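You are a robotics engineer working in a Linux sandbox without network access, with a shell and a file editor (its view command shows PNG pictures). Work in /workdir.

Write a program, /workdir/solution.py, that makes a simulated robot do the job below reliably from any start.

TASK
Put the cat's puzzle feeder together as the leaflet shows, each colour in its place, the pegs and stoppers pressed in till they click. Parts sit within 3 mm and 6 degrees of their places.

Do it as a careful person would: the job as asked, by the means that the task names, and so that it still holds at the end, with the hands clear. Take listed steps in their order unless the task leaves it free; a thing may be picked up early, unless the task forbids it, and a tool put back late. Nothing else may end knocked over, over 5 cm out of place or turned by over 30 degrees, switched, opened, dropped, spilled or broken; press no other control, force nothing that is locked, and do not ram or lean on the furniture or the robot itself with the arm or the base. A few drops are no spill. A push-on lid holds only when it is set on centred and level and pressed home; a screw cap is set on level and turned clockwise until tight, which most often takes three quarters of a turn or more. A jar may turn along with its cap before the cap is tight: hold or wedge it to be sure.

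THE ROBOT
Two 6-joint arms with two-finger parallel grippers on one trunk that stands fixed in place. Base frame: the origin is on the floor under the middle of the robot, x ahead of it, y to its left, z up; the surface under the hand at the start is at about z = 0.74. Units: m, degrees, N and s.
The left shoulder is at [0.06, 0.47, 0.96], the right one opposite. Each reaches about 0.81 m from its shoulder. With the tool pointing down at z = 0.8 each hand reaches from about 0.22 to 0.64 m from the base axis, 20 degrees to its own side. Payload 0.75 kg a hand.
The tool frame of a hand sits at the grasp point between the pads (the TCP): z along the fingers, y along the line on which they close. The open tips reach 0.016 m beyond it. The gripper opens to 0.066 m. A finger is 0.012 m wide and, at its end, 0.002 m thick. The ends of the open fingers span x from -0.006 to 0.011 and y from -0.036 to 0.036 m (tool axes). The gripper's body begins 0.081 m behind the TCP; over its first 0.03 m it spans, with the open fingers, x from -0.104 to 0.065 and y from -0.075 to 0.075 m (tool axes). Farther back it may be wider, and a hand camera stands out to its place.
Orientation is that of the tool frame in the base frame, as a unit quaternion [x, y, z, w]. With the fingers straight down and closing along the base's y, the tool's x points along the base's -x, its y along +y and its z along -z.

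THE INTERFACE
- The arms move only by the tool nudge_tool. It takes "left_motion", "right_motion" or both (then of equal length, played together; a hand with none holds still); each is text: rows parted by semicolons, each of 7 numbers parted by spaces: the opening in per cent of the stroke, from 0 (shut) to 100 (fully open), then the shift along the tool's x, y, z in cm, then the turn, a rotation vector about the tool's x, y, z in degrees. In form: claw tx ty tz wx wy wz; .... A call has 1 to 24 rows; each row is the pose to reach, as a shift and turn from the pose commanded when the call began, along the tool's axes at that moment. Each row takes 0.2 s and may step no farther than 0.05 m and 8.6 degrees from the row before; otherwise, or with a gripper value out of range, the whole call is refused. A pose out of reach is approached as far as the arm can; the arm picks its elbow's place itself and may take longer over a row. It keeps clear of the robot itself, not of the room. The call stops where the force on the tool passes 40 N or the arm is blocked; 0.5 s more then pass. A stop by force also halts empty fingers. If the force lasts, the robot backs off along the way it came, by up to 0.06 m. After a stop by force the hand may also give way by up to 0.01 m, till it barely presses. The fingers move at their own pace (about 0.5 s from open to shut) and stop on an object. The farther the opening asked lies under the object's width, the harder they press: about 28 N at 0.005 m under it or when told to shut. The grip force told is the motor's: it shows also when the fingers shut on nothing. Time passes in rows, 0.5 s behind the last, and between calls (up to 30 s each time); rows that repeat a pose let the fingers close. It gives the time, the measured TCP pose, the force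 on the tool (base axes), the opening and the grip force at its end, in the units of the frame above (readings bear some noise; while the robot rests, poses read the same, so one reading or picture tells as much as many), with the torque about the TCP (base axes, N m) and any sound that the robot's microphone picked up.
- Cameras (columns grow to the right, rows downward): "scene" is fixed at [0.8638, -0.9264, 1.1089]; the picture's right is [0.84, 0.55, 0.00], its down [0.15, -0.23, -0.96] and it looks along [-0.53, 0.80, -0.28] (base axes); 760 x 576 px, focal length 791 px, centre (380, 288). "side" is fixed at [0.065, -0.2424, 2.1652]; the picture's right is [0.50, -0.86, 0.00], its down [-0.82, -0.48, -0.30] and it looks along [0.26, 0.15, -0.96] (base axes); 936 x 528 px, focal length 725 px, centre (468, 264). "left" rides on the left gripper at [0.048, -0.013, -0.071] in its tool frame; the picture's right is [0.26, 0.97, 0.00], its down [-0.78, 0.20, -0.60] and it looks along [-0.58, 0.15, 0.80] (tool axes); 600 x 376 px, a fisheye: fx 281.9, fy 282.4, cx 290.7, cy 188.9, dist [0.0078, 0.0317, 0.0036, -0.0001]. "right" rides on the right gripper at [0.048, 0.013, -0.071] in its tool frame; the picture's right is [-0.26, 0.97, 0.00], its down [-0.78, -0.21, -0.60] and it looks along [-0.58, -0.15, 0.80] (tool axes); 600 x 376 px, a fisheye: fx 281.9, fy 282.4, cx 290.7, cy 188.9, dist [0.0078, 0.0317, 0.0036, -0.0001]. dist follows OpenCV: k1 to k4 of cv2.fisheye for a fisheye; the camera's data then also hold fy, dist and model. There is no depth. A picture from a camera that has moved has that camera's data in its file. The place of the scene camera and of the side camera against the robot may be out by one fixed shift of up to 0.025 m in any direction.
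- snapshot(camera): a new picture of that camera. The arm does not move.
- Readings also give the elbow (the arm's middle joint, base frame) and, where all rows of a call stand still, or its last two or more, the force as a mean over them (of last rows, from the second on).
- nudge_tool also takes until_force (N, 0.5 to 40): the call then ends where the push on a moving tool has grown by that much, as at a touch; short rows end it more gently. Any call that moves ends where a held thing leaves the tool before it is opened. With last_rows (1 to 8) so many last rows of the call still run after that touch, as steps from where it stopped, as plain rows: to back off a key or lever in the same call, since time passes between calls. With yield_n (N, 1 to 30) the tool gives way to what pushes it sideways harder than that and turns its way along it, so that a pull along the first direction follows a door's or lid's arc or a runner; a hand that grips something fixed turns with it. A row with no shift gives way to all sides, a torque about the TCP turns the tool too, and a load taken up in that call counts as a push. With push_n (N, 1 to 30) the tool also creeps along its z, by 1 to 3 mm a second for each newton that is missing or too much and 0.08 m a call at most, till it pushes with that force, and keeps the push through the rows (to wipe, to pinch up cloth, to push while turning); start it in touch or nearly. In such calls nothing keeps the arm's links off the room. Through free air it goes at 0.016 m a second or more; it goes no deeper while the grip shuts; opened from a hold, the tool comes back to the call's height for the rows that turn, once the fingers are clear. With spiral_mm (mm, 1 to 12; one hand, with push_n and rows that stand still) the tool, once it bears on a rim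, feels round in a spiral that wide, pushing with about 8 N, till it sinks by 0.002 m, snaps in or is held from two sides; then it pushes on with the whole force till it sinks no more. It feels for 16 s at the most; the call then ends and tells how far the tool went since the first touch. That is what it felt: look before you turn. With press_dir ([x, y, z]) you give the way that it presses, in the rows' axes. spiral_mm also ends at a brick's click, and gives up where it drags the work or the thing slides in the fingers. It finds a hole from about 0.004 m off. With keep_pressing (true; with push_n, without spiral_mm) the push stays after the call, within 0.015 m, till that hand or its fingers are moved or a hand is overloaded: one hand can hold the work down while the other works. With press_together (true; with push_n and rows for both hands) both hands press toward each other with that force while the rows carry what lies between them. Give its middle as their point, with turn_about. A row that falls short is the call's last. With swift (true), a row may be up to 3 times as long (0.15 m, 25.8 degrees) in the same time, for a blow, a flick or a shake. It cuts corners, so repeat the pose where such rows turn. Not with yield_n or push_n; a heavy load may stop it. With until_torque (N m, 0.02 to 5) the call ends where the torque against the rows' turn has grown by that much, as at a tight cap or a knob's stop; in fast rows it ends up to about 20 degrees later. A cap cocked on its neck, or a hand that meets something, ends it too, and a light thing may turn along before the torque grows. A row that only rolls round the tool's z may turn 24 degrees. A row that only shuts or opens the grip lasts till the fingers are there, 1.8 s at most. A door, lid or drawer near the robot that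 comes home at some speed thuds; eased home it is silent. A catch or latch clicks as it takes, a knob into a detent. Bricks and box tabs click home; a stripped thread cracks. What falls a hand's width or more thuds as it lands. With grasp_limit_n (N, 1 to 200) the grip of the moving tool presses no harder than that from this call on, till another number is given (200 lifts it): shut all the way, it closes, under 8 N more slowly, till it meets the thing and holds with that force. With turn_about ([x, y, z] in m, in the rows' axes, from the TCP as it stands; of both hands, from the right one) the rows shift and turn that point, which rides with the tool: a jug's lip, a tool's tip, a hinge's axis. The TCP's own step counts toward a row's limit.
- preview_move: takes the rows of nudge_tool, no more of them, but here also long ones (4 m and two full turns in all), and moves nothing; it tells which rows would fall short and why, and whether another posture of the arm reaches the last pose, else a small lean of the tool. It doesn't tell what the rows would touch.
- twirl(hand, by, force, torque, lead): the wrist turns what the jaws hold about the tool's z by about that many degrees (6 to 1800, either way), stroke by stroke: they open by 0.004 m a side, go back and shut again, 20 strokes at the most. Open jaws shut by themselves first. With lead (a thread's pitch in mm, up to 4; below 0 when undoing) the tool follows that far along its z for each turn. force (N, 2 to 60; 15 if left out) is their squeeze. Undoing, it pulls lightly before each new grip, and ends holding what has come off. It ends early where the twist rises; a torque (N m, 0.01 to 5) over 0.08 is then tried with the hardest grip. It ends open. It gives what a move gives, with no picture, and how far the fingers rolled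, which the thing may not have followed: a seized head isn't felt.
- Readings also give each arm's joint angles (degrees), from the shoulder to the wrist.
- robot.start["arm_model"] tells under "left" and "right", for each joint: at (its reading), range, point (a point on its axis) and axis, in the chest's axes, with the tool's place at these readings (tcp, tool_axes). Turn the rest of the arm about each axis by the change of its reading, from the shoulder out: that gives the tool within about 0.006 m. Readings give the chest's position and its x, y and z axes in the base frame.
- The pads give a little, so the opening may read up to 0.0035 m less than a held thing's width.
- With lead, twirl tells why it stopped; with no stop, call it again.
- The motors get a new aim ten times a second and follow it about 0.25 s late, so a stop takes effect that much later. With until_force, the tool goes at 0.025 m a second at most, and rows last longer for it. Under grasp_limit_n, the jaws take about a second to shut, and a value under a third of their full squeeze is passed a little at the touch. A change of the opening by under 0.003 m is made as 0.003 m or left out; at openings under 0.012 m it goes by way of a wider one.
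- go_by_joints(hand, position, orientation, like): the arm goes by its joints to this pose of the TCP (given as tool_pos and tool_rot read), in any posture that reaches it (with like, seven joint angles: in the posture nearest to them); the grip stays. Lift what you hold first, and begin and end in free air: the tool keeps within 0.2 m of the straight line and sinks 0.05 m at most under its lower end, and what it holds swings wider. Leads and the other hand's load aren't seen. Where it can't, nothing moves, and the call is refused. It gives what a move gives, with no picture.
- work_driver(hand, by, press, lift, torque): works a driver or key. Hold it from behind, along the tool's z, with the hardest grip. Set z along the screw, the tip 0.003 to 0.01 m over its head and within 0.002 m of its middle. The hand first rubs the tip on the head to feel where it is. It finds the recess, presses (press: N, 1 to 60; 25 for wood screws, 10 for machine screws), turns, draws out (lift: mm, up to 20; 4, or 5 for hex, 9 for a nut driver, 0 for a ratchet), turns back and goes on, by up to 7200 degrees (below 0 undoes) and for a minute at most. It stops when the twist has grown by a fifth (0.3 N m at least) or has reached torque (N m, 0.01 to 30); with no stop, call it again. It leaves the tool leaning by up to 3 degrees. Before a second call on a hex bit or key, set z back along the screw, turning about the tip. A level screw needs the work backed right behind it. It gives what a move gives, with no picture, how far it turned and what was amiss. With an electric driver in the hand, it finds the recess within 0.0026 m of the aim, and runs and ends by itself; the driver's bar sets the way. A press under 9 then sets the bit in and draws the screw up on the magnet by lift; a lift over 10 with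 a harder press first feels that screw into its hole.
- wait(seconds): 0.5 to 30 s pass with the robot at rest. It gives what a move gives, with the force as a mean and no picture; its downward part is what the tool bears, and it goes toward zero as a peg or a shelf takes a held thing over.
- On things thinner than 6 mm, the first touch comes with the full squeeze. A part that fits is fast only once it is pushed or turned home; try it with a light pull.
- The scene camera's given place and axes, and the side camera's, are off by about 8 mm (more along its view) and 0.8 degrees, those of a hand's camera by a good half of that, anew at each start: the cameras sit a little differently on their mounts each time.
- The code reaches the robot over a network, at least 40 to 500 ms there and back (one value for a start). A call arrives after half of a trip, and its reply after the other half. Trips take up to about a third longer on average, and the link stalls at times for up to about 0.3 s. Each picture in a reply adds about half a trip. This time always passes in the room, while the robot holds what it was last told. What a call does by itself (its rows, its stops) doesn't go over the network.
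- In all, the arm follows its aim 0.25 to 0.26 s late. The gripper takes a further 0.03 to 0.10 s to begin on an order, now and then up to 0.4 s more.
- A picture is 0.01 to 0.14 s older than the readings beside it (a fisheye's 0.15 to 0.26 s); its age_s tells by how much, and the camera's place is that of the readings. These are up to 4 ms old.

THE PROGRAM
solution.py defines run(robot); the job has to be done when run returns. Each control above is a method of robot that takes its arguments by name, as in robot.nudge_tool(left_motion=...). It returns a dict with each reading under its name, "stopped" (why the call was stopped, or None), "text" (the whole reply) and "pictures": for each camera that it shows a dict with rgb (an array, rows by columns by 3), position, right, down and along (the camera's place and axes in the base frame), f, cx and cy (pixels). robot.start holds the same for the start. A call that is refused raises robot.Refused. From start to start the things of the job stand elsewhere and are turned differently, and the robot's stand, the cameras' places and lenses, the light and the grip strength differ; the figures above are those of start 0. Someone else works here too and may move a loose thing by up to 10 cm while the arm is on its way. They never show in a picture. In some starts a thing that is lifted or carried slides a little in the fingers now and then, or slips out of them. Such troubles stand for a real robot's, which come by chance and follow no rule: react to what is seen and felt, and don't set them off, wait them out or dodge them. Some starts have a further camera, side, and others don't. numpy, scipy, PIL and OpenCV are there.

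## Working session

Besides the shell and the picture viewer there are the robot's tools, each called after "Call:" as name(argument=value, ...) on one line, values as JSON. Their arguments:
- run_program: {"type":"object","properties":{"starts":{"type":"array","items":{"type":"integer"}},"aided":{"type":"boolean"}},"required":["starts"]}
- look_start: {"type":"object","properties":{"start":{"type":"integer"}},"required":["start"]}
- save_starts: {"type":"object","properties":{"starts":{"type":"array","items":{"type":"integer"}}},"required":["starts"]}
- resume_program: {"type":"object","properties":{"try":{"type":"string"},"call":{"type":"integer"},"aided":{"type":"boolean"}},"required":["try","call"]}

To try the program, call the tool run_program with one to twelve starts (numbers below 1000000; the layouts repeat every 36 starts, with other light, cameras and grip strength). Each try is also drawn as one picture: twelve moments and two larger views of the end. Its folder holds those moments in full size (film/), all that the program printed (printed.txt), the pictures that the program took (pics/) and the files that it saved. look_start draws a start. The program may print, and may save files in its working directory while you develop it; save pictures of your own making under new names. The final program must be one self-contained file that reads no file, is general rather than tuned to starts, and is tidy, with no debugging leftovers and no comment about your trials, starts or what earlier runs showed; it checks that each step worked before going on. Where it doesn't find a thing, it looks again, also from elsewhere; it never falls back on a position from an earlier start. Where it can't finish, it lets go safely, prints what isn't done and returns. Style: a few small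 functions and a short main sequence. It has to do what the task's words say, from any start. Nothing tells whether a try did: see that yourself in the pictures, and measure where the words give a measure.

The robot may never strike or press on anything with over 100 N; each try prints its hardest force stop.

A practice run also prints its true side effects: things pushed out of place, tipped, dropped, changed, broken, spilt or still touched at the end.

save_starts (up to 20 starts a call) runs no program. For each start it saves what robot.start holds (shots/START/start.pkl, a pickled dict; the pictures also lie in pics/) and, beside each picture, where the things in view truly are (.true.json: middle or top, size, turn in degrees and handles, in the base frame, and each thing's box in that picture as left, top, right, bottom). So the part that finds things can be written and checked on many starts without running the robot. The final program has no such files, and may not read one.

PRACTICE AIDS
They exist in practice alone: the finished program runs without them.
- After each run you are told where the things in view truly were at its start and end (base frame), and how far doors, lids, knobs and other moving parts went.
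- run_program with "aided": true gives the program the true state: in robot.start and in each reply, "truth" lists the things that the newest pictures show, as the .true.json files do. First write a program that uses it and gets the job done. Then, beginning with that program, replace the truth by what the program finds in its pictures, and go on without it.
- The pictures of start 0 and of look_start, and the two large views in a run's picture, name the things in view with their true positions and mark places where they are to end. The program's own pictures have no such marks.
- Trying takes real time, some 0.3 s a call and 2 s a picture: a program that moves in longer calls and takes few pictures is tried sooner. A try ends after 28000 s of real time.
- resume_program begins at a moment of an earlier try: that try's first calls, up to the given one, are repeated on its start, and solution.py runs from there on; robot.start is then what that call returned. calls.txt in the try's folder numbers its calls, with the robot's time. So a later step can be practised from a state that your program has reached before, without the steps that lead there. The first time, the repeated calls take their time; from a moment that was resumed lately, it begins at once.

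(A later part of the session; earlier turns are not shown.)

```bash
cd /workdir; cat src/p5_plan.py src/p7_route.py
```

```text
# ---------------------------------------------------------------- parts and grasps

@dataclass(eq=False)
class Kind:
    """A kind of part. Its goals lie in the base's frame, its racks in the mat's; it rests with one of ups upward.
    It goes into its hole by entry, and has found that hole once it is in by lead."""
    name: str
    shape: Shape
    paint: Paint
    turns: np.ndarray
    ups: list
    grasps: list
    goals: list
    entry: float
    racks: list = field(default_factory=list)
    clicks: bool = False
    lead: float = 0.003


@dataclass(eq=False)
class Part:
    """A part that was found. It counts as seen with a score of least or more."""
    kind: Kind
    pose: np.ndarray
    goal: object = None
    score: float = 0.0
    least: float = 1.0
    fittings: int = 0

    @property
    def centre(self):
        return carry(self.pose, self.kind.shape.middle[None])[0]


@dataclass(eq=False)
class Grasp:
    pose: np.ndarray
    width: float
    cost: float = 0.0
    rough: bool = False


def pinches(width, depth, leans, *points, turn=np.eye(4)):
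    """Grasps that close along the turned y axis, with the tips depth past a point (y, z, cost)."""
    return [Grasp(shift((0, y, z)) @ turn @ aim((0, 0, 0), 0, lean) @ shift(depth * Z - TIP), width, cost)
            for y, z, cost in points for lean in leans]


def places(spots, z):
    return [shift((*spot, z)) for spot in spots]


ROUND, HALF = spin(2, np.arange(0, 360, 15) * DEG), spin(2, np.array([0, np.pi]))
UP, DOWN, X_UP, Y_UP, ACROSS = np.eye(4), spin(0, np.pi), spin(1, -np.pi / 2), spin(0, np.pi / 2), spin(2, np.pi / 2)
STEEP, SIDEWAYS, BELOW = np.arange(-60, 61, 10), np.array([-120, -105, -90, -75, 75, 90, 105, 120]), np.array([-150, 150, 180])
SLANT = np.r_[STEEP, -55, -45, 45, 55, SIDEWAYS]
KIT = [
    Kind("post", POST, Paint(50, 0.06, 0.27, bright=85), HALF, [X_UP, Y_UP],
         pinches(0.022, 0.003, SLANT, (0, 0.04, 0), (0, 0.054, 0.2), (0, 0.07, 0.8)) + pinches(0.022, 0.003, SIDEWAYS, (0, 0.025, 0.4))
         + pinches(0.014, 0.004, SLANT, (0, 0.045, 0.1), turn=ACROSS),
         places(POST_HOLES, 0.008), 0.014, places([(-0.365, 0.025), (-0.305, 0.025)], 0)),
    Kind("drum", DRUM, Paint(-63, 0.06), np.vstack([ROUND, DOWN @ ROUND]), [X_UP],
         pinches(0.038, 0.008, np.arange(40, 141, 10), (0, 0, 0), (0, 0.022, 0.6), (0, -0.022, 0.6)),
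         [shift((-0.075, 0.06, 0.072)) @ X_UP], 0.023),
    Kind("stopper", STOPPER, Paint(25, -0.035, 0.11, bright=90, shade=0.85), HALF, [X_UP, Y_UP, DOWN],
         pinches(0.0214, 0.001, np.r_[SLANT, BELOW], (0, 0.007, 0))
         + pinches(0.0136, 0.001, np.r_[SLANT, BELOW], (0, 0.007, 0), turn=ACROSS)
         + pinches(0.0128, 0.001, np.r_[SIDEWAYS, BELOW], (0, -0.008, 0.5), turn=ACROSS)
         + pinches(0.026, 0.001, np.arange(-90, 90, 10), (0, -0.001, 0.8), turn=Y_UP),
         places(POST_HOLES, 0.093), 0.014, clicks=True),
    Kind("tall peg", TALL, Paint(152, 0.08), ROUND, [X_UP],
         pinches(0.018, 0.004, SLANT, (0, 0.034, 0)) + pinches(0.018, 0.004, SIDEWAYS, (0, 0.012, 0.2)),
         places(TALL_HOLES, DECK), 0.013, places(PEG_RACK, 0.014), True, 0.001),
    Kind("short peg", SHORT, Paint(52, 0.27, dark=85), ROUND, [X_UP],
         pinches(0.018, 0.004, SLANT, (0, 0.018, 0)) + pinches(0.018, 0.004, SIDEWAYS, (0, 0.005, 0.3))
         + pinches(0.0096, 0.003, SIDEWAYS, (0, -0.008, 0.8)),
         places(SHORT_HOLES, DECK), 0.013, places(PEG_RACK, 0.014), True, 0.001),
    Kind("fence", FENCE, Paint(213, 0.1), HALF, [X_UP],
         pinches(0.006, 0.004, np.r_[-60:61:5, SIDEWAYS], (0, 0.025, 0), (0.02, 0.024, 0.6), (-0.02, 0.024, 0.6),
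                 (0.028, 0.029, 1.2), (-0.028, 0.029, 1.2), turn=ACROSS)
         + pinches(0.04, 0.0015, (-20, 0, 20), (0, 0.02, 1), turn=X_UP @ ACROSS),
         places(FENCE_SLOTS, 0.008), 0.014, places([(u, -0.085) for u in (0.244, 0.29, 0.336)], 0)),
    Kind("well", WELL, Paint(50, -0.025, 0.08, dark=70), ROUND, [UP, spin(0, 0.6), X_UP, DOWN],
         pinches(0.044, 0.002, SLANT, (0, 0.022, 0)) + pinches(0.044, 0.002, np.r_[SIDEWAYS, BELOW], (0, 0.008, 0.3)),
         places(RECESSES, 0.008), 0.014),
    *[Kind(name + " cover", COVER, Paint(hue, dull), ROUND, [UP, spin(0, 0.6), spin(0, 2.3)],
           pinches(0.0154, 0.002, STEEP, (0, 0.02, 0)) + pinches(0.048, 0.003, np.r_[SIDEWAYS, BELOW], (0, 0.009, 0.8)),
           places([spot], 0.031), 0.007)
      for name, hue, dull, spot in zip(("red", "yellow", "blue"), (31, 80, 252), (0.16, 0.17, 0.1), RECESSES)]]


def rests(kind):
    """The ways in which a kind may lie, flat or leaning, without those that look alike."""
    leans = twist(np.c_[np.zeros((5, 3)), [0, 0.4, -0.4, 0, 0], [0, 0, 0, 0.4, -0.4], np.zeros(5)])
    poses = (ROUND[:, None, None] @ leans[:, None] @ np.array(kind.ups)).reshape(-1, 4, 4)
    sides = (poses[:, None] @ kind.turns)[..., :3, 0]
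    looks = np.c_[poses[:, :3, 2], np.einsum("nki,nkj->nij", sides, sides).reshape(-1, 9) / len(kind.turns)]
    return poses[np.unique((looks * 9.7).round(), axis=0, return_index=True)[1]]


BULK = [grid([-0.012, 0.012], np.linspace(-0.06, 0.06, 7), [-0.097], [0.02]), grid([-0.089, -0.066, -0.04], [-0.012, 0.012], [-0.1, -0.122], [0.021]),
        grid([0.048], [-0.014, 0.014], [-0.083, -0.1], [0.022]), grid([0], [0], [-0.145, -0.2], [0.045])]
BACK, LIFT = 0.05, 0.04


def hand(opening):
    """Groups of spheres (x, y, z, radius) that cover the hand, tips first, with more room the farther they lie from the tips."""
    tip = np.array([(x, y, 0.0155, 0) for y in (0, 0.0023) for x in (-0.0013, 0.0036, 0.0084)])
    root = np.array([(x, y, -0.05, 0.002) for x, y in ((-0.025, 0.0085), (0, 0.0085), (0.0215, 0.0085),
                                                       (-0.025, 0.0185), (0, 0.027), (0.0215, 0.031))])
    slices = [np.vstack(some) for some in np.split(np.array([tip + t * (root - tip) for t in np.linspace(0, 1, 12) ** 1.4]), 4)]
    finger = [group + [0, opening / 2, 0, 0] for group in (*slices, grid([-0.015, 0.018], [0.018], [-0.056, -0.074], [0.015]))]
    return [group * [1, side, 1, 1] for group in finger for side in (1, -1)] + BULK


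def swept(width, opening):
    """Spheres for the hand as it comes in with that opening and shuts to that width, with nothing else deep in its jaws."""
    jaws = grid([-0.016, 0, 0.016], [0], [-0.034, -0.048], [0.005])
    return np.vstack(hand(opening) + hand(width)[:4] + [jaws] + [group - [0, 0, BACK, 0.004] for group in BULK])


def hand_hulls(tool, opening):
    return np.array([np.c_[Shape.SIDES, -(group[:, :3] @ Shape.SIDES.T + group[:, 3:]).max(0)] for group in hand(opening)]) @ inv(tool)


def gaps(tools, spheres, hulls):
    """The gap between the spheres, carried by each tool pose, and each convex body: (poses, bodies)."""
    points, radius = carry(tools, spheres[:, :3]).astype(np.float32), spheres[:, 3].astype(np.float32)
    out = np.ones((len(tools), len(hulls)))
    for i in np.flatnonzero((outside(hulls, tools[:, :3, 3] - 0.08 * tools[:, :3, 2]) < 0.2).any(1)):
        out[:, i] = (outside(hulls[i].astype(np.float32), points.reshape(-1, 3)).reshape(len(tools), -1) - radius).min(1)
    return out


def crowding(gap, scale=0.003):
    return np.where(gap.min(-1) > -scale, np.exp(-np.maximum(gap, -scale) / scale).sum(-1), np.inf)


def body_gap(q):
    """The gap between the back of a hand and the robot's bench or that arm's foot."""
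    spheres = np.vstack(BULK)
    x, y, z = np.moveaxis(carry(links(1, q)[1], spheres[:, :3]), -1, 0)
    return (np.minimum(np.maximum(x - 0.17, z - 0.835), np.maximum(np.hypot(x - 0.06, y - 0.47) - 0.1, z - 0.92)) - spheres[:, 3]).min(-1)


def strain(q, spare=3.5):
    """What joint angles cost: nothing in the middle of their ranges, too much beyond them or at the robot's body.
    The shoulder keeps so many degrees to spare, which it needs in order to press."""
    room = np.minimum(q - LIMITS[0], LIMITS[1] - q - np.radians([0, spare, 0, 0, 0, 0])) / np.radians([5, 5, 15, 20, 10, 8])
    room = np.concatenate([room, (body_gap(q)[..., None] - 0.008) / 0.02], -1)
    return np.where(room.min(-1) > 0, np.exp(-np.maximum(room, 0)).sum(-1), np.inf)


SLACKS = [(0.016, 0), (0.008, 0.5), (0.004, 2)]


def stances(arm, kind, T, grasps, hulls, pressing):
    """For each grasp of a part at T, the best of its like ways: the cost, the tool's pose and the opening."""
    tools = T @ kind.turns @ np.array([grasp.pose for grasp in grasps])[:, None]
    cost = ((np.arccos(np.clip(-tools[..., 2, 2], -1, 1)) / (70 * DEG)) ** 2 + 4 * tools[..., 2, 1] ** 2
            + np.where((tools[..., 2, 2] < -0.1) & (abs(tools[..., 2, 1]) < 0.65), 0, np.inf))
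    ok = np.isfinite(cost)
    q = arm.joints(np.array([tools[ok], tools[ok] @ shift(-BACK * Z), shift(LIFT * Z) @ tools[ok]]))
    cost[ok] += strain(q, 3.5 * pressing).max(0) + np.where(abs(q - q[0]).max((0, 2)) < 40 * DEG, 0, np.inf)
    widths = np.array([grasp.width for grasp in grasps])
    crowd, opening = np.full(cost.shape, np.inf), np.zeros(cost.shape)
    for width, (slack, extra) in product(set(widths), SLACKS):
        ok = np.isfinite(cost) & (widths == width)[:, None] & (crowd > extra)
        if ok.any():
            value = 2 * crowding(gaps(tools[ok], swept(width, min(width + slack, STROKE)), hulls)) + extra
            opening[ok], crowd[ok] = np.where(value < crowd[ok], width + slack, opening[ok]), np.minimum(value, crowd[ok])
    best = np.arange(len(grasps)), np.argmin(cost + crowd, 1)
    return (cost + crowd)[best] + [grasp.cost for grasp in grasps], tools[best], np.minimum(opening[best], STROKE)


# ---------------------------------------------------------------- planning

BERTH, HARD = np.array([0, 0, 0, 0.0025]), 10


@dataclass
class Leg:
    """One hand's share of a move: where it takes the part and, for a hand-over, where it then holds it out."""
    arm: Arm
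    grasp: Grasp
    tool: np.ndarray
    opening: float
    offer: np.ndarray = None


@dataclass(eq=False)
class Stop:
    """A pose of a part, which it enters from that height above. rest is the cost of getting from there to the goal."""
    pose: np.ndarray
    entry: float = 0.0
    rest: float = 100.0
    goal: object = None

    def rate(self, arms, kind, grasps, hulls, only=None):
        """Works out what it costs each arm to hold the part here by each grasp."""
        self.arms, self.grasps = arms, grasps
        self.ways = {arm: stances(arm, kind, self.pose, grasps, hulls, self.entry > 0) for arm in arms if only in (None, arm)}
        self.cost = np.array([self.ways[arm][0] if arm in self.ways else np.full(len(grasps), np.inf) for arm in arms])
        if self.entry:
            self.cost += [1 + (self.pose @ grasp.pose)[2, :3] @ SIGHT for grasp in grasps]
        return self

    def leg(self, index):
        i, k = np.unravel_index(index, self.cost.shape)
        _, tools, openings = self.ways[self.arms[i]]
        return Leg(self.arms[i], self.grasps[k], tools[k], openings[k])


def clear_spots(cell, part):
    """Spots with room for the part: before each arm, between them, and on the base away from its holes."""
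    spots, base = grid(np.arange(-0.52, 0.53, 0.01), np.arange(-0.14, 0.18, 0.01), [0]), cell.rig.base
    spots[:, 2] = cell.terrain()(spots)
    on_base, rims = spots[:, 2] == DECK, np.vstack([carry(base, BASE.points), MAT.points])
    room = np.minimum(KDTree(rims[:, :2]).query(spots[:, :2])[0] + 0.008 * (spots[:, 2] <= 0),
                      outside(np.vstack([MAT.hulls[1:], cell.things(part)])[:, :12], spots).min(0))
    worth = np.minimum(room - part.kind.shape.radius, 0.05) * 5 - 9 * (room < 0.9 * part.kind.shape.radius + 0.004)
    wishes = carry(cell.rig.robot, np.array([[x, y, MAT_HEIGHT] for x, y in ((0.45, -0.4), (0.4, 0), (0.45, 0.4), (0.38, 0))]))
    return [spots[np.argmax(worth - norm(spots - wish) - 20 * (on_base != (i == 3)))] for i, wish in enumerate(wishes)]


def grounded(shape, T, low=np.inf):
    """The pose T, moved so that the shape stands over the origin and nothing, nor the height low, is under it."""
    return shift(-min(low, carry(T, shape.corners)[:, 2].min()) * Z - carry(T, shape.middle[None])[0] * [1, 1, 0]) @ T


def spare_stops(cell, part):
    """Where the part may be put down for a while: in a free rack or on a clear spot."""
    kind, things = part.kind, cell.things(part)
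    stops = [Stop(T, kind.entry) for T in kind.racks if (outside(things, carry(T, kind.shape.samples)) > 0).all()]
    for spot, up in product(clear_spots(cell, part), kind.ups[:2 if kind.turns is HALF else 1]):
        stops += [Stop(T) for T in shift(spot) @ ROUND[::24 if up is UP else 3] @ grounded(kind.shape, up)]
    return stops


def last_resorts(cell, arm):
    """Stops at which the hand can lay its part down, however that lies in the fingers."""
    hanging = grounded(arm.held.kind.shape, aim(0 * Z, 0, 15) @ arm.grip, -0.02)
    return [Stop(T, rest=200) for spot in clear_spots(cell, arm.held) for T in shift(spot) @ ROUND[::3] @ hanging]


def rough_grasps(cell, part, hulls):
    """The best few shallow or skewed grasps, which only serve to get the part out of a tight spot."""
    skews = grid([0], [0], [0, -0.0025], [-0.3, 0, 0.3], [0], [-0.35, 0, 0.35])
    grasps = [Grasp(grasp.pose @ shift(TIP) @ twist(skew) @ shift(-TIP), grasp.width + 0.006 * norm(skew), grasp.cost + 2 + 3 * norm(skew), True)
              for grasp in part.kind.grasps for skew in skews]
    cost = Stop(part.pose).rate(cell.arms, part.kind, grasps, hulls).cost.min(0)
    return [grasps[i] for i in np.argsort(cost)[:12] if np.isfinite(cost[i])]


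def chart(cell, part, goal, grasps, hulls):
    """The goal and the spare stops, rated, each with its cost to the goal."""
    stops = [Stop(cell.rig.base @ goal, part.kind.entry, 0, goal)] + spare_stops(cell, part)
    for stop in stops:
        stop.rate(cell.arms, part.kind, grasps, hulls)
    stops[0].cost[:, [grasp.rough for grasp in grasps]] = np.inf
    for stop in stops[1:] * 2:
        stop.rest = min(stop.rest, 2 + min((stop.cost + after.cost).min() + after.rest for after in stops))
    return stops


def hand_overs(cell, kind, here, onward, hulls):
    """Ways to pass the part to the other hand: their cost and their legs."""
    firm = np.where([grasp.rough for grasp in here.grasps], np.inf, here.cost)
    count = np.isfinite(firm).sum()
    for index in np.argsort(firm, axis=None)[:count:1 + count // 40]:
        first = here.leg(index)
        for lean, roll in product((45, 70), range(-135, 180, 45)):
            offer = cell.rig.robot @ aim((0.42, 0, MAT_HEIGHT + 0.16), -75 * first.arm.side, lean, roll)
            cost = firm.flat[index] + strain(first.arm.joints(offer)) + 3
            if np.isfinite(cost):
                both = np.vstack([hulls, hand_hulls(offer, first.grasp.width) - BERTH])
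                air = Stop(offer @ inv(first.grasp.pose)).rate(cell.arms, kind, here.grasps, both, cell.other(first.arm))
                total = cost + air.cost + np.where([grasp.rough for grasp in here.grasps], np.inf, onward)
                if np.isfinite(total).any():
                    yield total.min(), [replace(first, offer=offer), air.leg(total.argmin())]


def choose(cell, parts, goal, doubt):
    """The part that is easiest to bring to the goal; one that lies on the base comes first."""
    def effort(part):
        here, end = (Stop(T).rate(cell.arms, part.kind, part.kind.grasps, cell.obstacles(part)).cost for T in (part.pose, cell.rig.base @ goal))
        on_base = outside(BASE.bounds(cell.rig.base)[:, :12], part.centre[None])[0, 0] < 0
        return min((here + end).min(), 6) + min(here.min(), 12) + 2 * doubt * RNG.exponential() - 50 * on_base
    return min(parts, key=effort)


def holds(cell, part, hulls, doubt=0):
    """The part's stop, rated for its own grasps and, if these are poor, for rough ones too."""
    here = Stop(part.pose).rate(cell.arms, part.kind, part.kind.grasps, hulls)
    if here.cost.min() + doubt > 4:
        here.rate(cell.arms, part.kind, part.kind.grasps + rough_grasps(cell, part, hulls), hulls)
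    return here


def obstacles_at_step(cell, part):
    """What will be in the way when the part's turn comes."""
    step = KIT.index(part.kind)
    built = [kind.shape.bounds(cell.rig.base @ goal) for kind in KIT[:step] for goal in kind.goals]
    return np.vstack([cell.obstacles(*[other for other in cell.parts if other.goal is None and other.kind in KIT[:step + 1]]), *built])


def trapped(cell, part):
    """Whether the part will be hard to take when its turn comes, or much harder than now."""
    later = holds(cell, part, obstacles_at_step(cell, part)).cost.min()
    return later > HARD or later > 5 and later > holds(cell, part, cell.obstacles(part)).cost.min() + 2


def plan(cell, part, goal, doubt, aside=False):
    """The legs of the part's next move and the stops that it may go to. With doubt, other grasps get their turn."""
    hulls = cell.obstacles(part)
    here = holds(cell, part, hulls, doubt)
    here.cost += doubt * RNG.exponential(size=here.cost.shape)
    stops = chart(cell, part, goal, here.grasps, hulls)[aside:]
    onward = np.min([np.minimum(stop.cost + stop.rest, 30) for stop in stops], 0)
    ways = [((here.cost + onward).min(), [here.leg(np.argmin(here.cost + onward))])]
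    if ways[0][0] > 7:
        ways += hand_overs(cell, part.kind, here, onward, hulls)
    cost, legs = min(ways, key=lambda way: way[0])
    if np.isinf(cost):
        raise Trouble(f"no way to take the {part.kind.name}")
    return legs, [stop for stop in stops if stop.goal is None or not legs[-1].grasp.rough]
```

```bash
cd /workdir; cat src/p8_work.py
```

```text
# ---------------------------------------------------------------- finding

SEARCH_ORDER = [KIT[i] for i in (0, 5, 1, 7, 8, 9, 3, 4, 6, 2)]


def zigzag(us, vs):
    return [(u, v) for i, u in enumerate(us) for v in vs[::(-1) ** i]]


SURVEYS = [(zigzag((-0.13, -0.38), (-0.14, -0.03, 0.08)) + zigzag((0.13, 0.38), (0.08, -0.03, -0.14)), 0.28, 90),
           (zigzag((-0.47, -0.27), (-0.12, 0.12)) + [(0, -0.14), (0, 0.14)] + zigzag((0.27, 0.47), (0.12, -0.12)), 0.22, 45),
           (zigzag((-0.52, -0.34, -0.16), (-0.08, 0.18)) + zigzag((0.16, 0.34, 0.52), (0.18, -0.08)), 0.22, 135)]


def survey(cell, spots, distance, heading=90):
    """Looks at the spots in turn and adds the missing parts that show."""
    for spot in spots:
        view = cell.look_at(np.array([*spot[:2], 0]), distance, heading)
        cell.views = cell.views[-40:] + ([view] if view else [])
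    for view in cell.views:
        cell.rig.register(view, cell.things())
    if not cell.parts:
        cell.find_leaflet()
        for arm in cell.arms:
            cell.balance(arm)
    cell.hints = []
    for kind in filter(cell.lacks, SEARCH_ORDER):
        cell.search(kind, cell.views)
        for view in cell.views:
            view.maps.pop(kind.paint, None)


def hunt(cell, enough):
    """Looks round the place where a part was lost and then, till there is enough, all over and closely at faint finds."""
    if cell.lost_at is not None:
        near, cell.lost_at = cell.lost_at, None
        survey(cell, [near - 0.03 * Y, near + 0.05 * Y], 0.24)
    for spots, distance, heading in SURVEYS:
        if not enough():
            survey(cell, spots, distance, heading)
        if cell.hints and not enough():
            survey(cell, cell.hints[:6], 0.17, 180 - heading)
    for part in [part for part in cell.parts if part.score < SURE]:
        make_sure(cell, part)


def offset(kind, A, B):
    """How far apart (m) and how far turned (degrees) two poses of a part are, but for its symmetry."""
    turn = Rotation.from_matrix((inv(A) @ B @ kind.turns)[:, :3, :3]).magnitude().min()
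    tilt = np.arccos(min(1, abs(A[:3, 2] @ B[:3, 2]) if len(kind.turns) > len(ROUND) else A[:3, 2] @ B[:3, 2]))
    return norm(carry(A, kind.shape.middle[None]) - carry(B, kind.shape.middle[None]))[0], (turn if kind.turns is HALF else tilt) / DEG


def within(kind, A, B, far, turned):
    return np.less(offset(kind, A, B), (far, turned)).all()


def laid_flat(cell, kind, T):
    """The pose in which a part would rest squarely on what is under it, if T is near to one."""
    homes = [home for home in cell.homes(kind) if within(kind, home, T, 0.003, 6)]
    ups = np.vstack([Z, -Z, X, -X, Y, -Y] if kind.turns is HALF else [Z, -Z, unit(T[2, :3] * [1, 1, 0])]) @ T[:3, :3].T
    lean, middle = np.cross(ups[ups[:, 2].argmax()], Z), shift(carry(T, kind.shape.middle[None])[0])
    flat = middle @ twist([0, 0, 0, *lean]) @ inv(middle) @ T
    rim = carry(flat, kind.shape.points)
    rise = homes[0][2, 3] - flat[2, 3] if homes else (cell.terrain()(rim) - rim[:, 2]).max()
    return shift(rise * Z) @ flat if norm(lean) < 0.4 and abs(rise) < 0.004 else None


def recheck(cell, part, views):
    """The best fit of a resting part in fresh views, at its pose or at others near it."""
    kind = part.kind
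    cell.parts.remove(part)
    best = cell.weigh(kind, part.pose, views, (2, 2, 1, 50, 50, 70), (3.5, 2.5, 1.5))
    if best.score < 0.75:
        masks = [cell.unexplained(view) for view in views]
        others = [cell.weigh(kind, T, views) for T in cell.guesses(kind, part.centre, views, masks, cell.terrain())]
        best = max([best] + cell.apart(others),
                   key=lambda one: (one.score + 0.08 * (one is best)) / (1 + spill(kind.paint, kind.shape, one.pose, views)))
    flat = laid_flat(cell, kind, best.pose)
    if flat is not None:
        flat = cell.weigh(kind, flat, views, (1, 1, 0.08, 1.5, 1.5, 30), ())
        best = flat if flat.score > best.score - 0.08 else best
    cell.parts.append(part)
    return best


def make_sure(cell, part, view=None, least=LIKELY):
    """Rechecks a part in this view or, failing that, from two sides. One that doesn't show is forgotten."""
    views, finds = [], [recheck(cell, part, [view])] if view else []
    if not finds or finds[0].score < LIKELY:
        views = [view for view in (cell.look_at(part.centre, 0.17, heading) for heading in (45, 135)) if view]
        finds += [recheck(cell, part, views)] if views else [part]
    best = max(finds, key=lambda one: one.score)
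    if best.score < min(least, part.least):
        forget(cell, part, views)
        raise Trouble(f"the {part.kind.name} isn't where it was")
    part.pose, part.score = best.pose, SURE


def forget(cell, part, views=()):
    cell.parts.remove(part)
    cell.views, cell.lost_at = list(views), part.centre
    cell.blanks.append(part.centre)


# ---------------------------------------------------------------- handling

def check_hold(cell, arm, wary=False):
    """Measures how the held part lies in the fingers: near to how it was taken, unless it has plainly slid.
    A wary check also tries whether it has sunk or swung far between them."""
    def measure(T, sigma, blurs=(2.5, 1.5), trust=0.1):
        T, found = fit_pose(kind.shape, T, [bare], np.array(sigma) * 1e-3, tips, lambda _: fingers, blurs=blurs, gap=0.008, trust=trust)
        return found.share, inv(tool) @ T

    if arm.width < 0.002:
        raise Trouble(f"the {arm.held.kind.name} slipped out")
    view, kind, planes = cell.watch(arm), arm.held.kind, faces(FINGER[0]) @ shift(-arm.width / 2 * Y)
    bare, tool, fingers = View(view.picture, arm, False), view.pose @ inv(arm.mount), np.array([planes, planes * [1, -1, 1, 1]]) @ arm.mount
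    bare.pose, tips, before, plane = view.pose, tool @ shift(TIP), tool @ arm.first_grip, SQUARE @ tool[:3, [0, 2, 1]].T
    near, arm.grip = measure(before, (0.7, 0.3, 0.7, 15, 20, 15))
    others = [measure(before, (3, 0.5, 3, 40, 150, 40), (6, 4, 2.5, 1.5), 0.02)]
    if wary and near < 0.7:
        swings = shift(0.002 * plane) @ (tips @ spin(1, np.arange(-45, 46, 3) * DEG) @ inv(tips) @ before)[:, None]
        sunk = shift(np.outer([0.004, 0.008, 0.012], tool[:3, [0, 2]] @ -tool[2, [0, 2]])) @ before
        others += [measure(T, (1.5, 0.3, 1.5, 15, 50, 15)) for T in (*sunk, *likeliest(kind, swings, plane, [view], [view.clear]))]
    share, slid = max(others, key=lambda one: one[0])
    if share > max(near + 0.1, 0.65 if wary else 0.35):
        arm.grip = arm.first_grip = slid


def follow_part(part, before, tool):
    """The tool's pose for a part that turned out to lie a little otherwise; round parts don't turn it about their axis."""
    middle = shift(part.kind.shape.middle)
    step = untwist(inv(before @ middle) @ part.pose @ middle)
    step[5] *= part.kind.turns is HALF
    return before @ middle @ twist(step) @ inv(before @ middle) @ tool


def close_on(part, leg, tool):
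    """Goes in from the stand-off and shuts the fingers. Returns whether they hold the part."""
    arm = leg.arm
    arm.creep(tool @ shift(-0.012 * Z))
    arm.step(tool)
    arm.squeeze(0)
    arm.grip = arm.first_grip = shift(-(inv(arm.tool()) @ tool @ shift(TIP))[1, 3] * Y) @ inv(arm.tool()) @ part.pose
    if abs(arm.width + 0.001 - leg.grasp.width) < (0.007 if leg.grasp.rough else 0.003) and arm.width > 0.002:
        return True
    arm.let_go(leg.opening)
    return False


def take(cell, part, leg):
    arm, before = leg.arm, part.pose
    stand_off = arm.joints(leg.tool @ shift(-BACK * Z))
    cell.use(arm)
    cell.travel(arm, stand_off, leg.opening)
    make_sure(cell, part, cell.watch(arm))
    tool = follow_part(part, before, leg.tool)
    if not within(part.kind, before, part.pose, 0.008, 20) or gaps(tool[None], np.vstack(hand(leg.opening)), cell.obstacles(part)).min() < -0.0045:
        raise Trouble(f"the {part.kind.name} lies otherwise")
    cell.use(arm)
    if norm(arm.tool()[:3, 3] - arm.tool(stand_off)[:3, 3]) > 0.015:
        cell.travel(arm, stand_off, leg.opening)
        cell.watch(arm)
    if not close_on(part, leg, tool):
        forget(cell, part)
        raise Trouble(f"the fingers missed the {part.kind.name}")
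    arm.held, cell.views = part, []
    arm.glide(shift(LIFT * Z) @ arm.tool())
    check_hold(cell, arm)


def pass_on(cell, part, first, second):
    giver, taker, kind = first.arm, second.arm, part.kind
    cell.travel(giver, giver.joints(first.offer))
    check_hold(cell, giver)
    hulls = np.vstack([cell.obstacles(part), giver.hulls() - BERTH / 2])
    air = Stop(part.pose).rate([taker], kind, [second.grasp], hulls)
    if np.isinf(air.cost).all():
        raise Trouble(f"the {kind.name} can't be passed on")
    second = air.leg(0)
    cell.travel(taker, taker.joints(second.tool @ shift(-BACK * Z)), second.opening)
    view, before = cell.look(taker), part.pose
    part.pose = fit_pose(kind.shape, before, [view], np.array([2, 2, 2, 20, 20, 20]) * 1e-3, shift(part.centre),
                         lambda view: giver.hulls() @ view.pose, blurs=(5, 3.5, 2.5, 1.5), gap=0.008, trust=0.1)[0]
    if not close_on(part, second, follow_part(part, before, second.tool)):
        raise Trouble(f"the other hand missed the {kind.name}")
    taker.held = part
    giver.let_go(first.opening)
    cell.park(giver)
    check_hold(cell, taker)


class Placing:
    """Brings a held part to the best of the stops that its grip allows."""

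    def __init__(self, cell, arm, stops):
        kind, hulls = arm.held.kind, cell.obstacles(arm.held)
        stops = [stop.rate([arm], kind, [Grasp(inv(arm.grip), arm.width + 0.002)], hulls) for stop in stops + last_resorts(cell, arm)]
        self.cell, self.arm, self.stop = cell, arm, min(stops, key=lambda stop: stop.cost.min() + stop.rest)
        if np.isinf(self.stop.cost).all():
            raise Trouble(f"the {kind.name} can't be put down")
        self.leg, depth = self.stop.leg(0), kind.shape.corners @ self.stop.pose[2, :3]
        self.turn, self.foot = inv(self.stop.pose) @ self.leg.tool @ arm.grip, kind.shape.corners[depth < depth.min() + 0.0015].mean(0)
        self.foot = carry(inv(self.turn), self.foot[None])

    def target(self):
        return (self.stop.pose if self.stop.goal is None else self.cell.rig.base @ self.stop.goal) @ self.turn

    def tool(self, height):
        """The tool's pose with the part this high over its place."""
        return shift(height * Z) @ self.target() @ inv(self.arm.grip)

    def height(self):
        return (carry(self.arm.tool() @ self.arm.grip, self.foot) - carry(self.target(), self.foot))[0, 2]

    def is_in(self):
        return self.height() < 0.45 * self.stop.entry

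    def press(self, height, forces, done, aside=np.eye(4)):
        """Presses ever harder till it is done. A push aims only a little lower, or the soft arm would swerve."""
        for force in forces:
            if not done():
                level = max(height, self.height() - 0.003) if force else height
                self.arm.step(aside @ self.tool(level), force, carry(self.arm.grip, self.foot)[0])

    def enter(self, attempt):
        """Lines the part up and lowers it into its hole. Later attempts aim a little aside, or feel for the hole."""
        arm, entry = self.arm, self.stop.entry
        aside = shift(RNG.normal(size=3) * [1, 1, 0] * (0.0006 if attempt > 1 else 0))
        arm.creep(self.tool(entry + 0.009))
        check_hold(self.cell, arm, attempt > 1)
        arm.creep(aside @ self.tool(entry + 0.003))
        arm.step(aside @ self.tool(entry - 0.006))
        self.cell.rig.jolt(2e-4)
        if attempt in (3, 5, 7) and self.height() > entry - 0.003:
            arm.seek()
            self.cell.rig.jolt(0.0015)
        if self.height() < entry - arm.held.kind.lead:
            self.press(-0.001, (4, 8, 13) if arm.held.kind.clicks else (0, 6, 10), self.is_in)
        return self.is_in()

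    def click(self):
        """Presses till it clicks, at need again a little to either side."""
        def done():
            return self.cell.link.latched or self.height() < -0.005

        for side in (0, 0.0012, -0.0012):
            aside = shift(side * self.target()[:3, 0])
            if side and not done():
                self.arm.step(aside @ self.tool(0.006))
            self.press(0, (8, 13, 18, 24), done, aside)

    def lower(self):
        arm, kind, entry = self.arm, self.arm.held.kind, self.stop.entry
        self.cell.travel(arm, arm.joints(self.tool(entry + 0.025)))
        check_hold(self.cell, arm)
        if not entry:
            arm.creep(self.tool(0.008))
        elif not any(map(self.enter, range(8))):
            raise Trouble(f"the {kind.name} won't go in")
        if kind.clicks and self.stop.goal is not None:
            self.click()
        else:
            self.press(-0.001, (0, 3) if entry else (0,), lambda: self.height() < 0.0015)
        arm.anchor()


def push_home(cell, part, goal):
    """Presses a part in from above with the shut fingertips."""
    top = (0, part.kind.shape.corners[:, 2].max(), 0)
    pokes = pinches(0, 0, STEEP, top) + pinches(0, 0, STEEP, top, turn=ACROSS)
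    stop = Stop(cell.rig.base @ goal, part.kind.entry).rate(cell.arms, part.kind, pokes, cell.obstacles(part))
    if np.isfinite(stop.cost).any():
        leg = stop.leg(stop.cost.argmin())
        cell.use(leg.arm)
        cell.travel(leg.arm, leg.arm.joints(shift(0.035 * Z) @ leg.tool), 0)
        cell.watch(leg.arm)
        leg.arm.creep(shift(0.012 * Z) @ leg.tool)
        for force in (0, 8, 14, 20, 26):
            if not cell.link.latched:
                leg.arm.step(leg.tool, force)
        part.goal = goal if cell.link.latched else None
        leg.arm.glide(shift(LIFT * Z) @ leg.tool)


def put(cell, arm, stops):
    """Puts the held part at one of the stops and checks it there: by its click, or else by sight."""
    part, kind, link, placing = arm.held, arm.held.kind, cell.link, Placing(cell, arm, stops)
    goal, link.latched = placing.stop.goal, False
    try:
        placing.lower()
    except Trouble:
        if not (link.latched and placing.is_in()):
            raise
    part.pose, part.goal = placing.target(), goal if link.latched else None
    arm.let_go(placing.leg.opening)
    if goal is not None and link.latched:
        return
    part.goal, leeway = None, 1 + 0.3 * min(part.fittings, 2)
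    part.fittings += goal is not None
    make_sure(cell, part, cell.watch(arm), FAINT if placing.stop.entry else LIKELY)
    if goal is not None and kind.clicks and within(kind, part.pose, placing.target(), 0.01, 10):
        push_home(cell, part, goal)
    elif not kind.clicks and within(kind, part.pose, placing.target(), 0.0025 * leeway, 5 * leeway):
        part.goal = goal


def recover(cell):
    """After trouble: backs both hands off, finds a moved base again and puts down what is still held."""
    for arm in sorted(cell.arms, key=lambda arm: arm.held is not None):
        hulls, part = cell.obstacles(arm.held), arm.held
        if part and arm.width < 0.002:
            arm.held = None
            forget(cell, part)
        if arm.held and part.centre[2] < 0.13:
            arm.glide(shift(0.025 * Z) @ arm.tool())
        elif not arm.held and gaps(arm.tool()[None], np.vstack(hand(arm.width)), hulls).min() < 0.015:
            arm.let_go(max(arm.opening, arm.width + 0.008))
    if cell.stray:
        cell.find_base()
    for arm in cell.arms:
        if arm.held:
            check_hold(cell, arm, True)
            put(cell, arm, chart(cell, arm.held, arm.held.kind.goals[0], arm.held.kind.grasps, cell.obstacles(arm.held))[1:])


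def move(cell, part, goal, doubt, aside=False):
    legs, stops = plan(cell, part, goal, doubt, aside)
    take(cell, part, legs[0])
    if legs[1:]:
        pass_on(cell, part, *legs)
    put(cell, legs[-1].arm, stops)


def persist(cell, action, done, tries=20):
    """Repeats an action, with more doubt after each trouble, till it is done. Raises the last trouble if it never is."""
    trouble, troubles = None, 0
    for _ in range(tries):
        try:
            if trouble:
                recover(cell)
            trouble = None
            if not done():
                action(min(0.4 * troubles, 2))
        except Trouble as new:
            trouble, troubles = new, troubles + 1
        if done() and not trouble:
            return
    raise trouble or Trouble("it didn't stay in place")


# ---------------------------------------------------------------- the job

def take_stock(cell):
    """Finds the parts, and puts aside those that would be out of reach by the time of their step."""
    def stuck():
        return [part for part in cell.parts if trapped(cell, part)]

    def settled():
        return cell.parts and cell.lost_at is None and min(part.score for part in cell.parts) >= SURE and not stuck()

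    def advance(doubt):
        hunt(cell, lambda: cell.parts and doubt > 0.5 or not any(map(cell.lacks, KIT)))
        for part in RNG.permutation(stuck())[:1]:
            move(cell, part, part.kind.goals[0], doubt, True)

    persist(cell, lambda _: cell.orient(), lambda: cell.leaflet is not None, 3)
    with suppress(Trouble):
        persist(cell, advance, settled, 12)


def fit_part(cell, kind, goal):
    """Brings a part of the kind to the goal, at need by way of other stops."""
    def advance(doubt):
        hunt(cell, lambda: cell.loose(kind))
        if not cell.loose(kind):
            cell.search(kind, cell.views, FAINT + 0.05)
        if not cell.loose(kind):
            raise Trouble(f"no {kind.name} was found")
        move(cell, choose(cell, cell.loose(kind), goal, doubt), goal, doubt)
    persist(cell, advance, lambda: any(part.goal is goal for part in cell.parts))


def hardest_first(cell, goals):
    shoulders = carry(cell.rig.robot, np.array([[0.06, 0.47, 0.96], [0.06, -0.47, 0.96]]))
    return sorted(goals, key=lambda goal: -norm(shoulders - (cell.rig.base @ goal)[:3, 3]).min())


def assemble(cell):
    for kind in KIT:
        for goal in hardest_first(cell, kind.goals):
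            fit_part(cell, kind, goal)


def inspect(cell):
    """Looks once more at the fences and the covers, which only rest in their places. One that has left it counts as loose."""
    for word in ("fence", "cover"):
        parts = [part for part in cell.parts if part.kind.name.endswith(word)]
        view = cell.look_at(np.mean([part.centre for part in parts], 0), 0.19)
        for part in parts if view and not cell.stray else []:
            goal, part.goal = part.goal, None
            with suppress(Trouble):
                make_sure(cell, part, view, FAINT)
                part.goal = goal if within(part.kind, part.pose, cell.rig.base @ goal, 0.004, 12) else None


def clear_hands(cell):
    """Puts down what is still held and takes both hands away."""
    with suppress(Trouble):
        recover(cell)
    for arm in cell.arms:
        with suppress(Trouble):
            cell.park(arm)


def run(robot):
    cell = Cell(robot)
    try:
        take_stock(cell)
        assemble(cell)
        inspect(cell)
        assemble(cell)
    except Trouble as trouble:
        fitted = [part.kind for part in cell.parts if part.goal is not None]
        print(f"Stopped: {trouble}. Not done:", ", ".join(kind.name for kind in KIT if fitted.count(kind) < len(kind.goals)))
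    clear_hands(cell)
```

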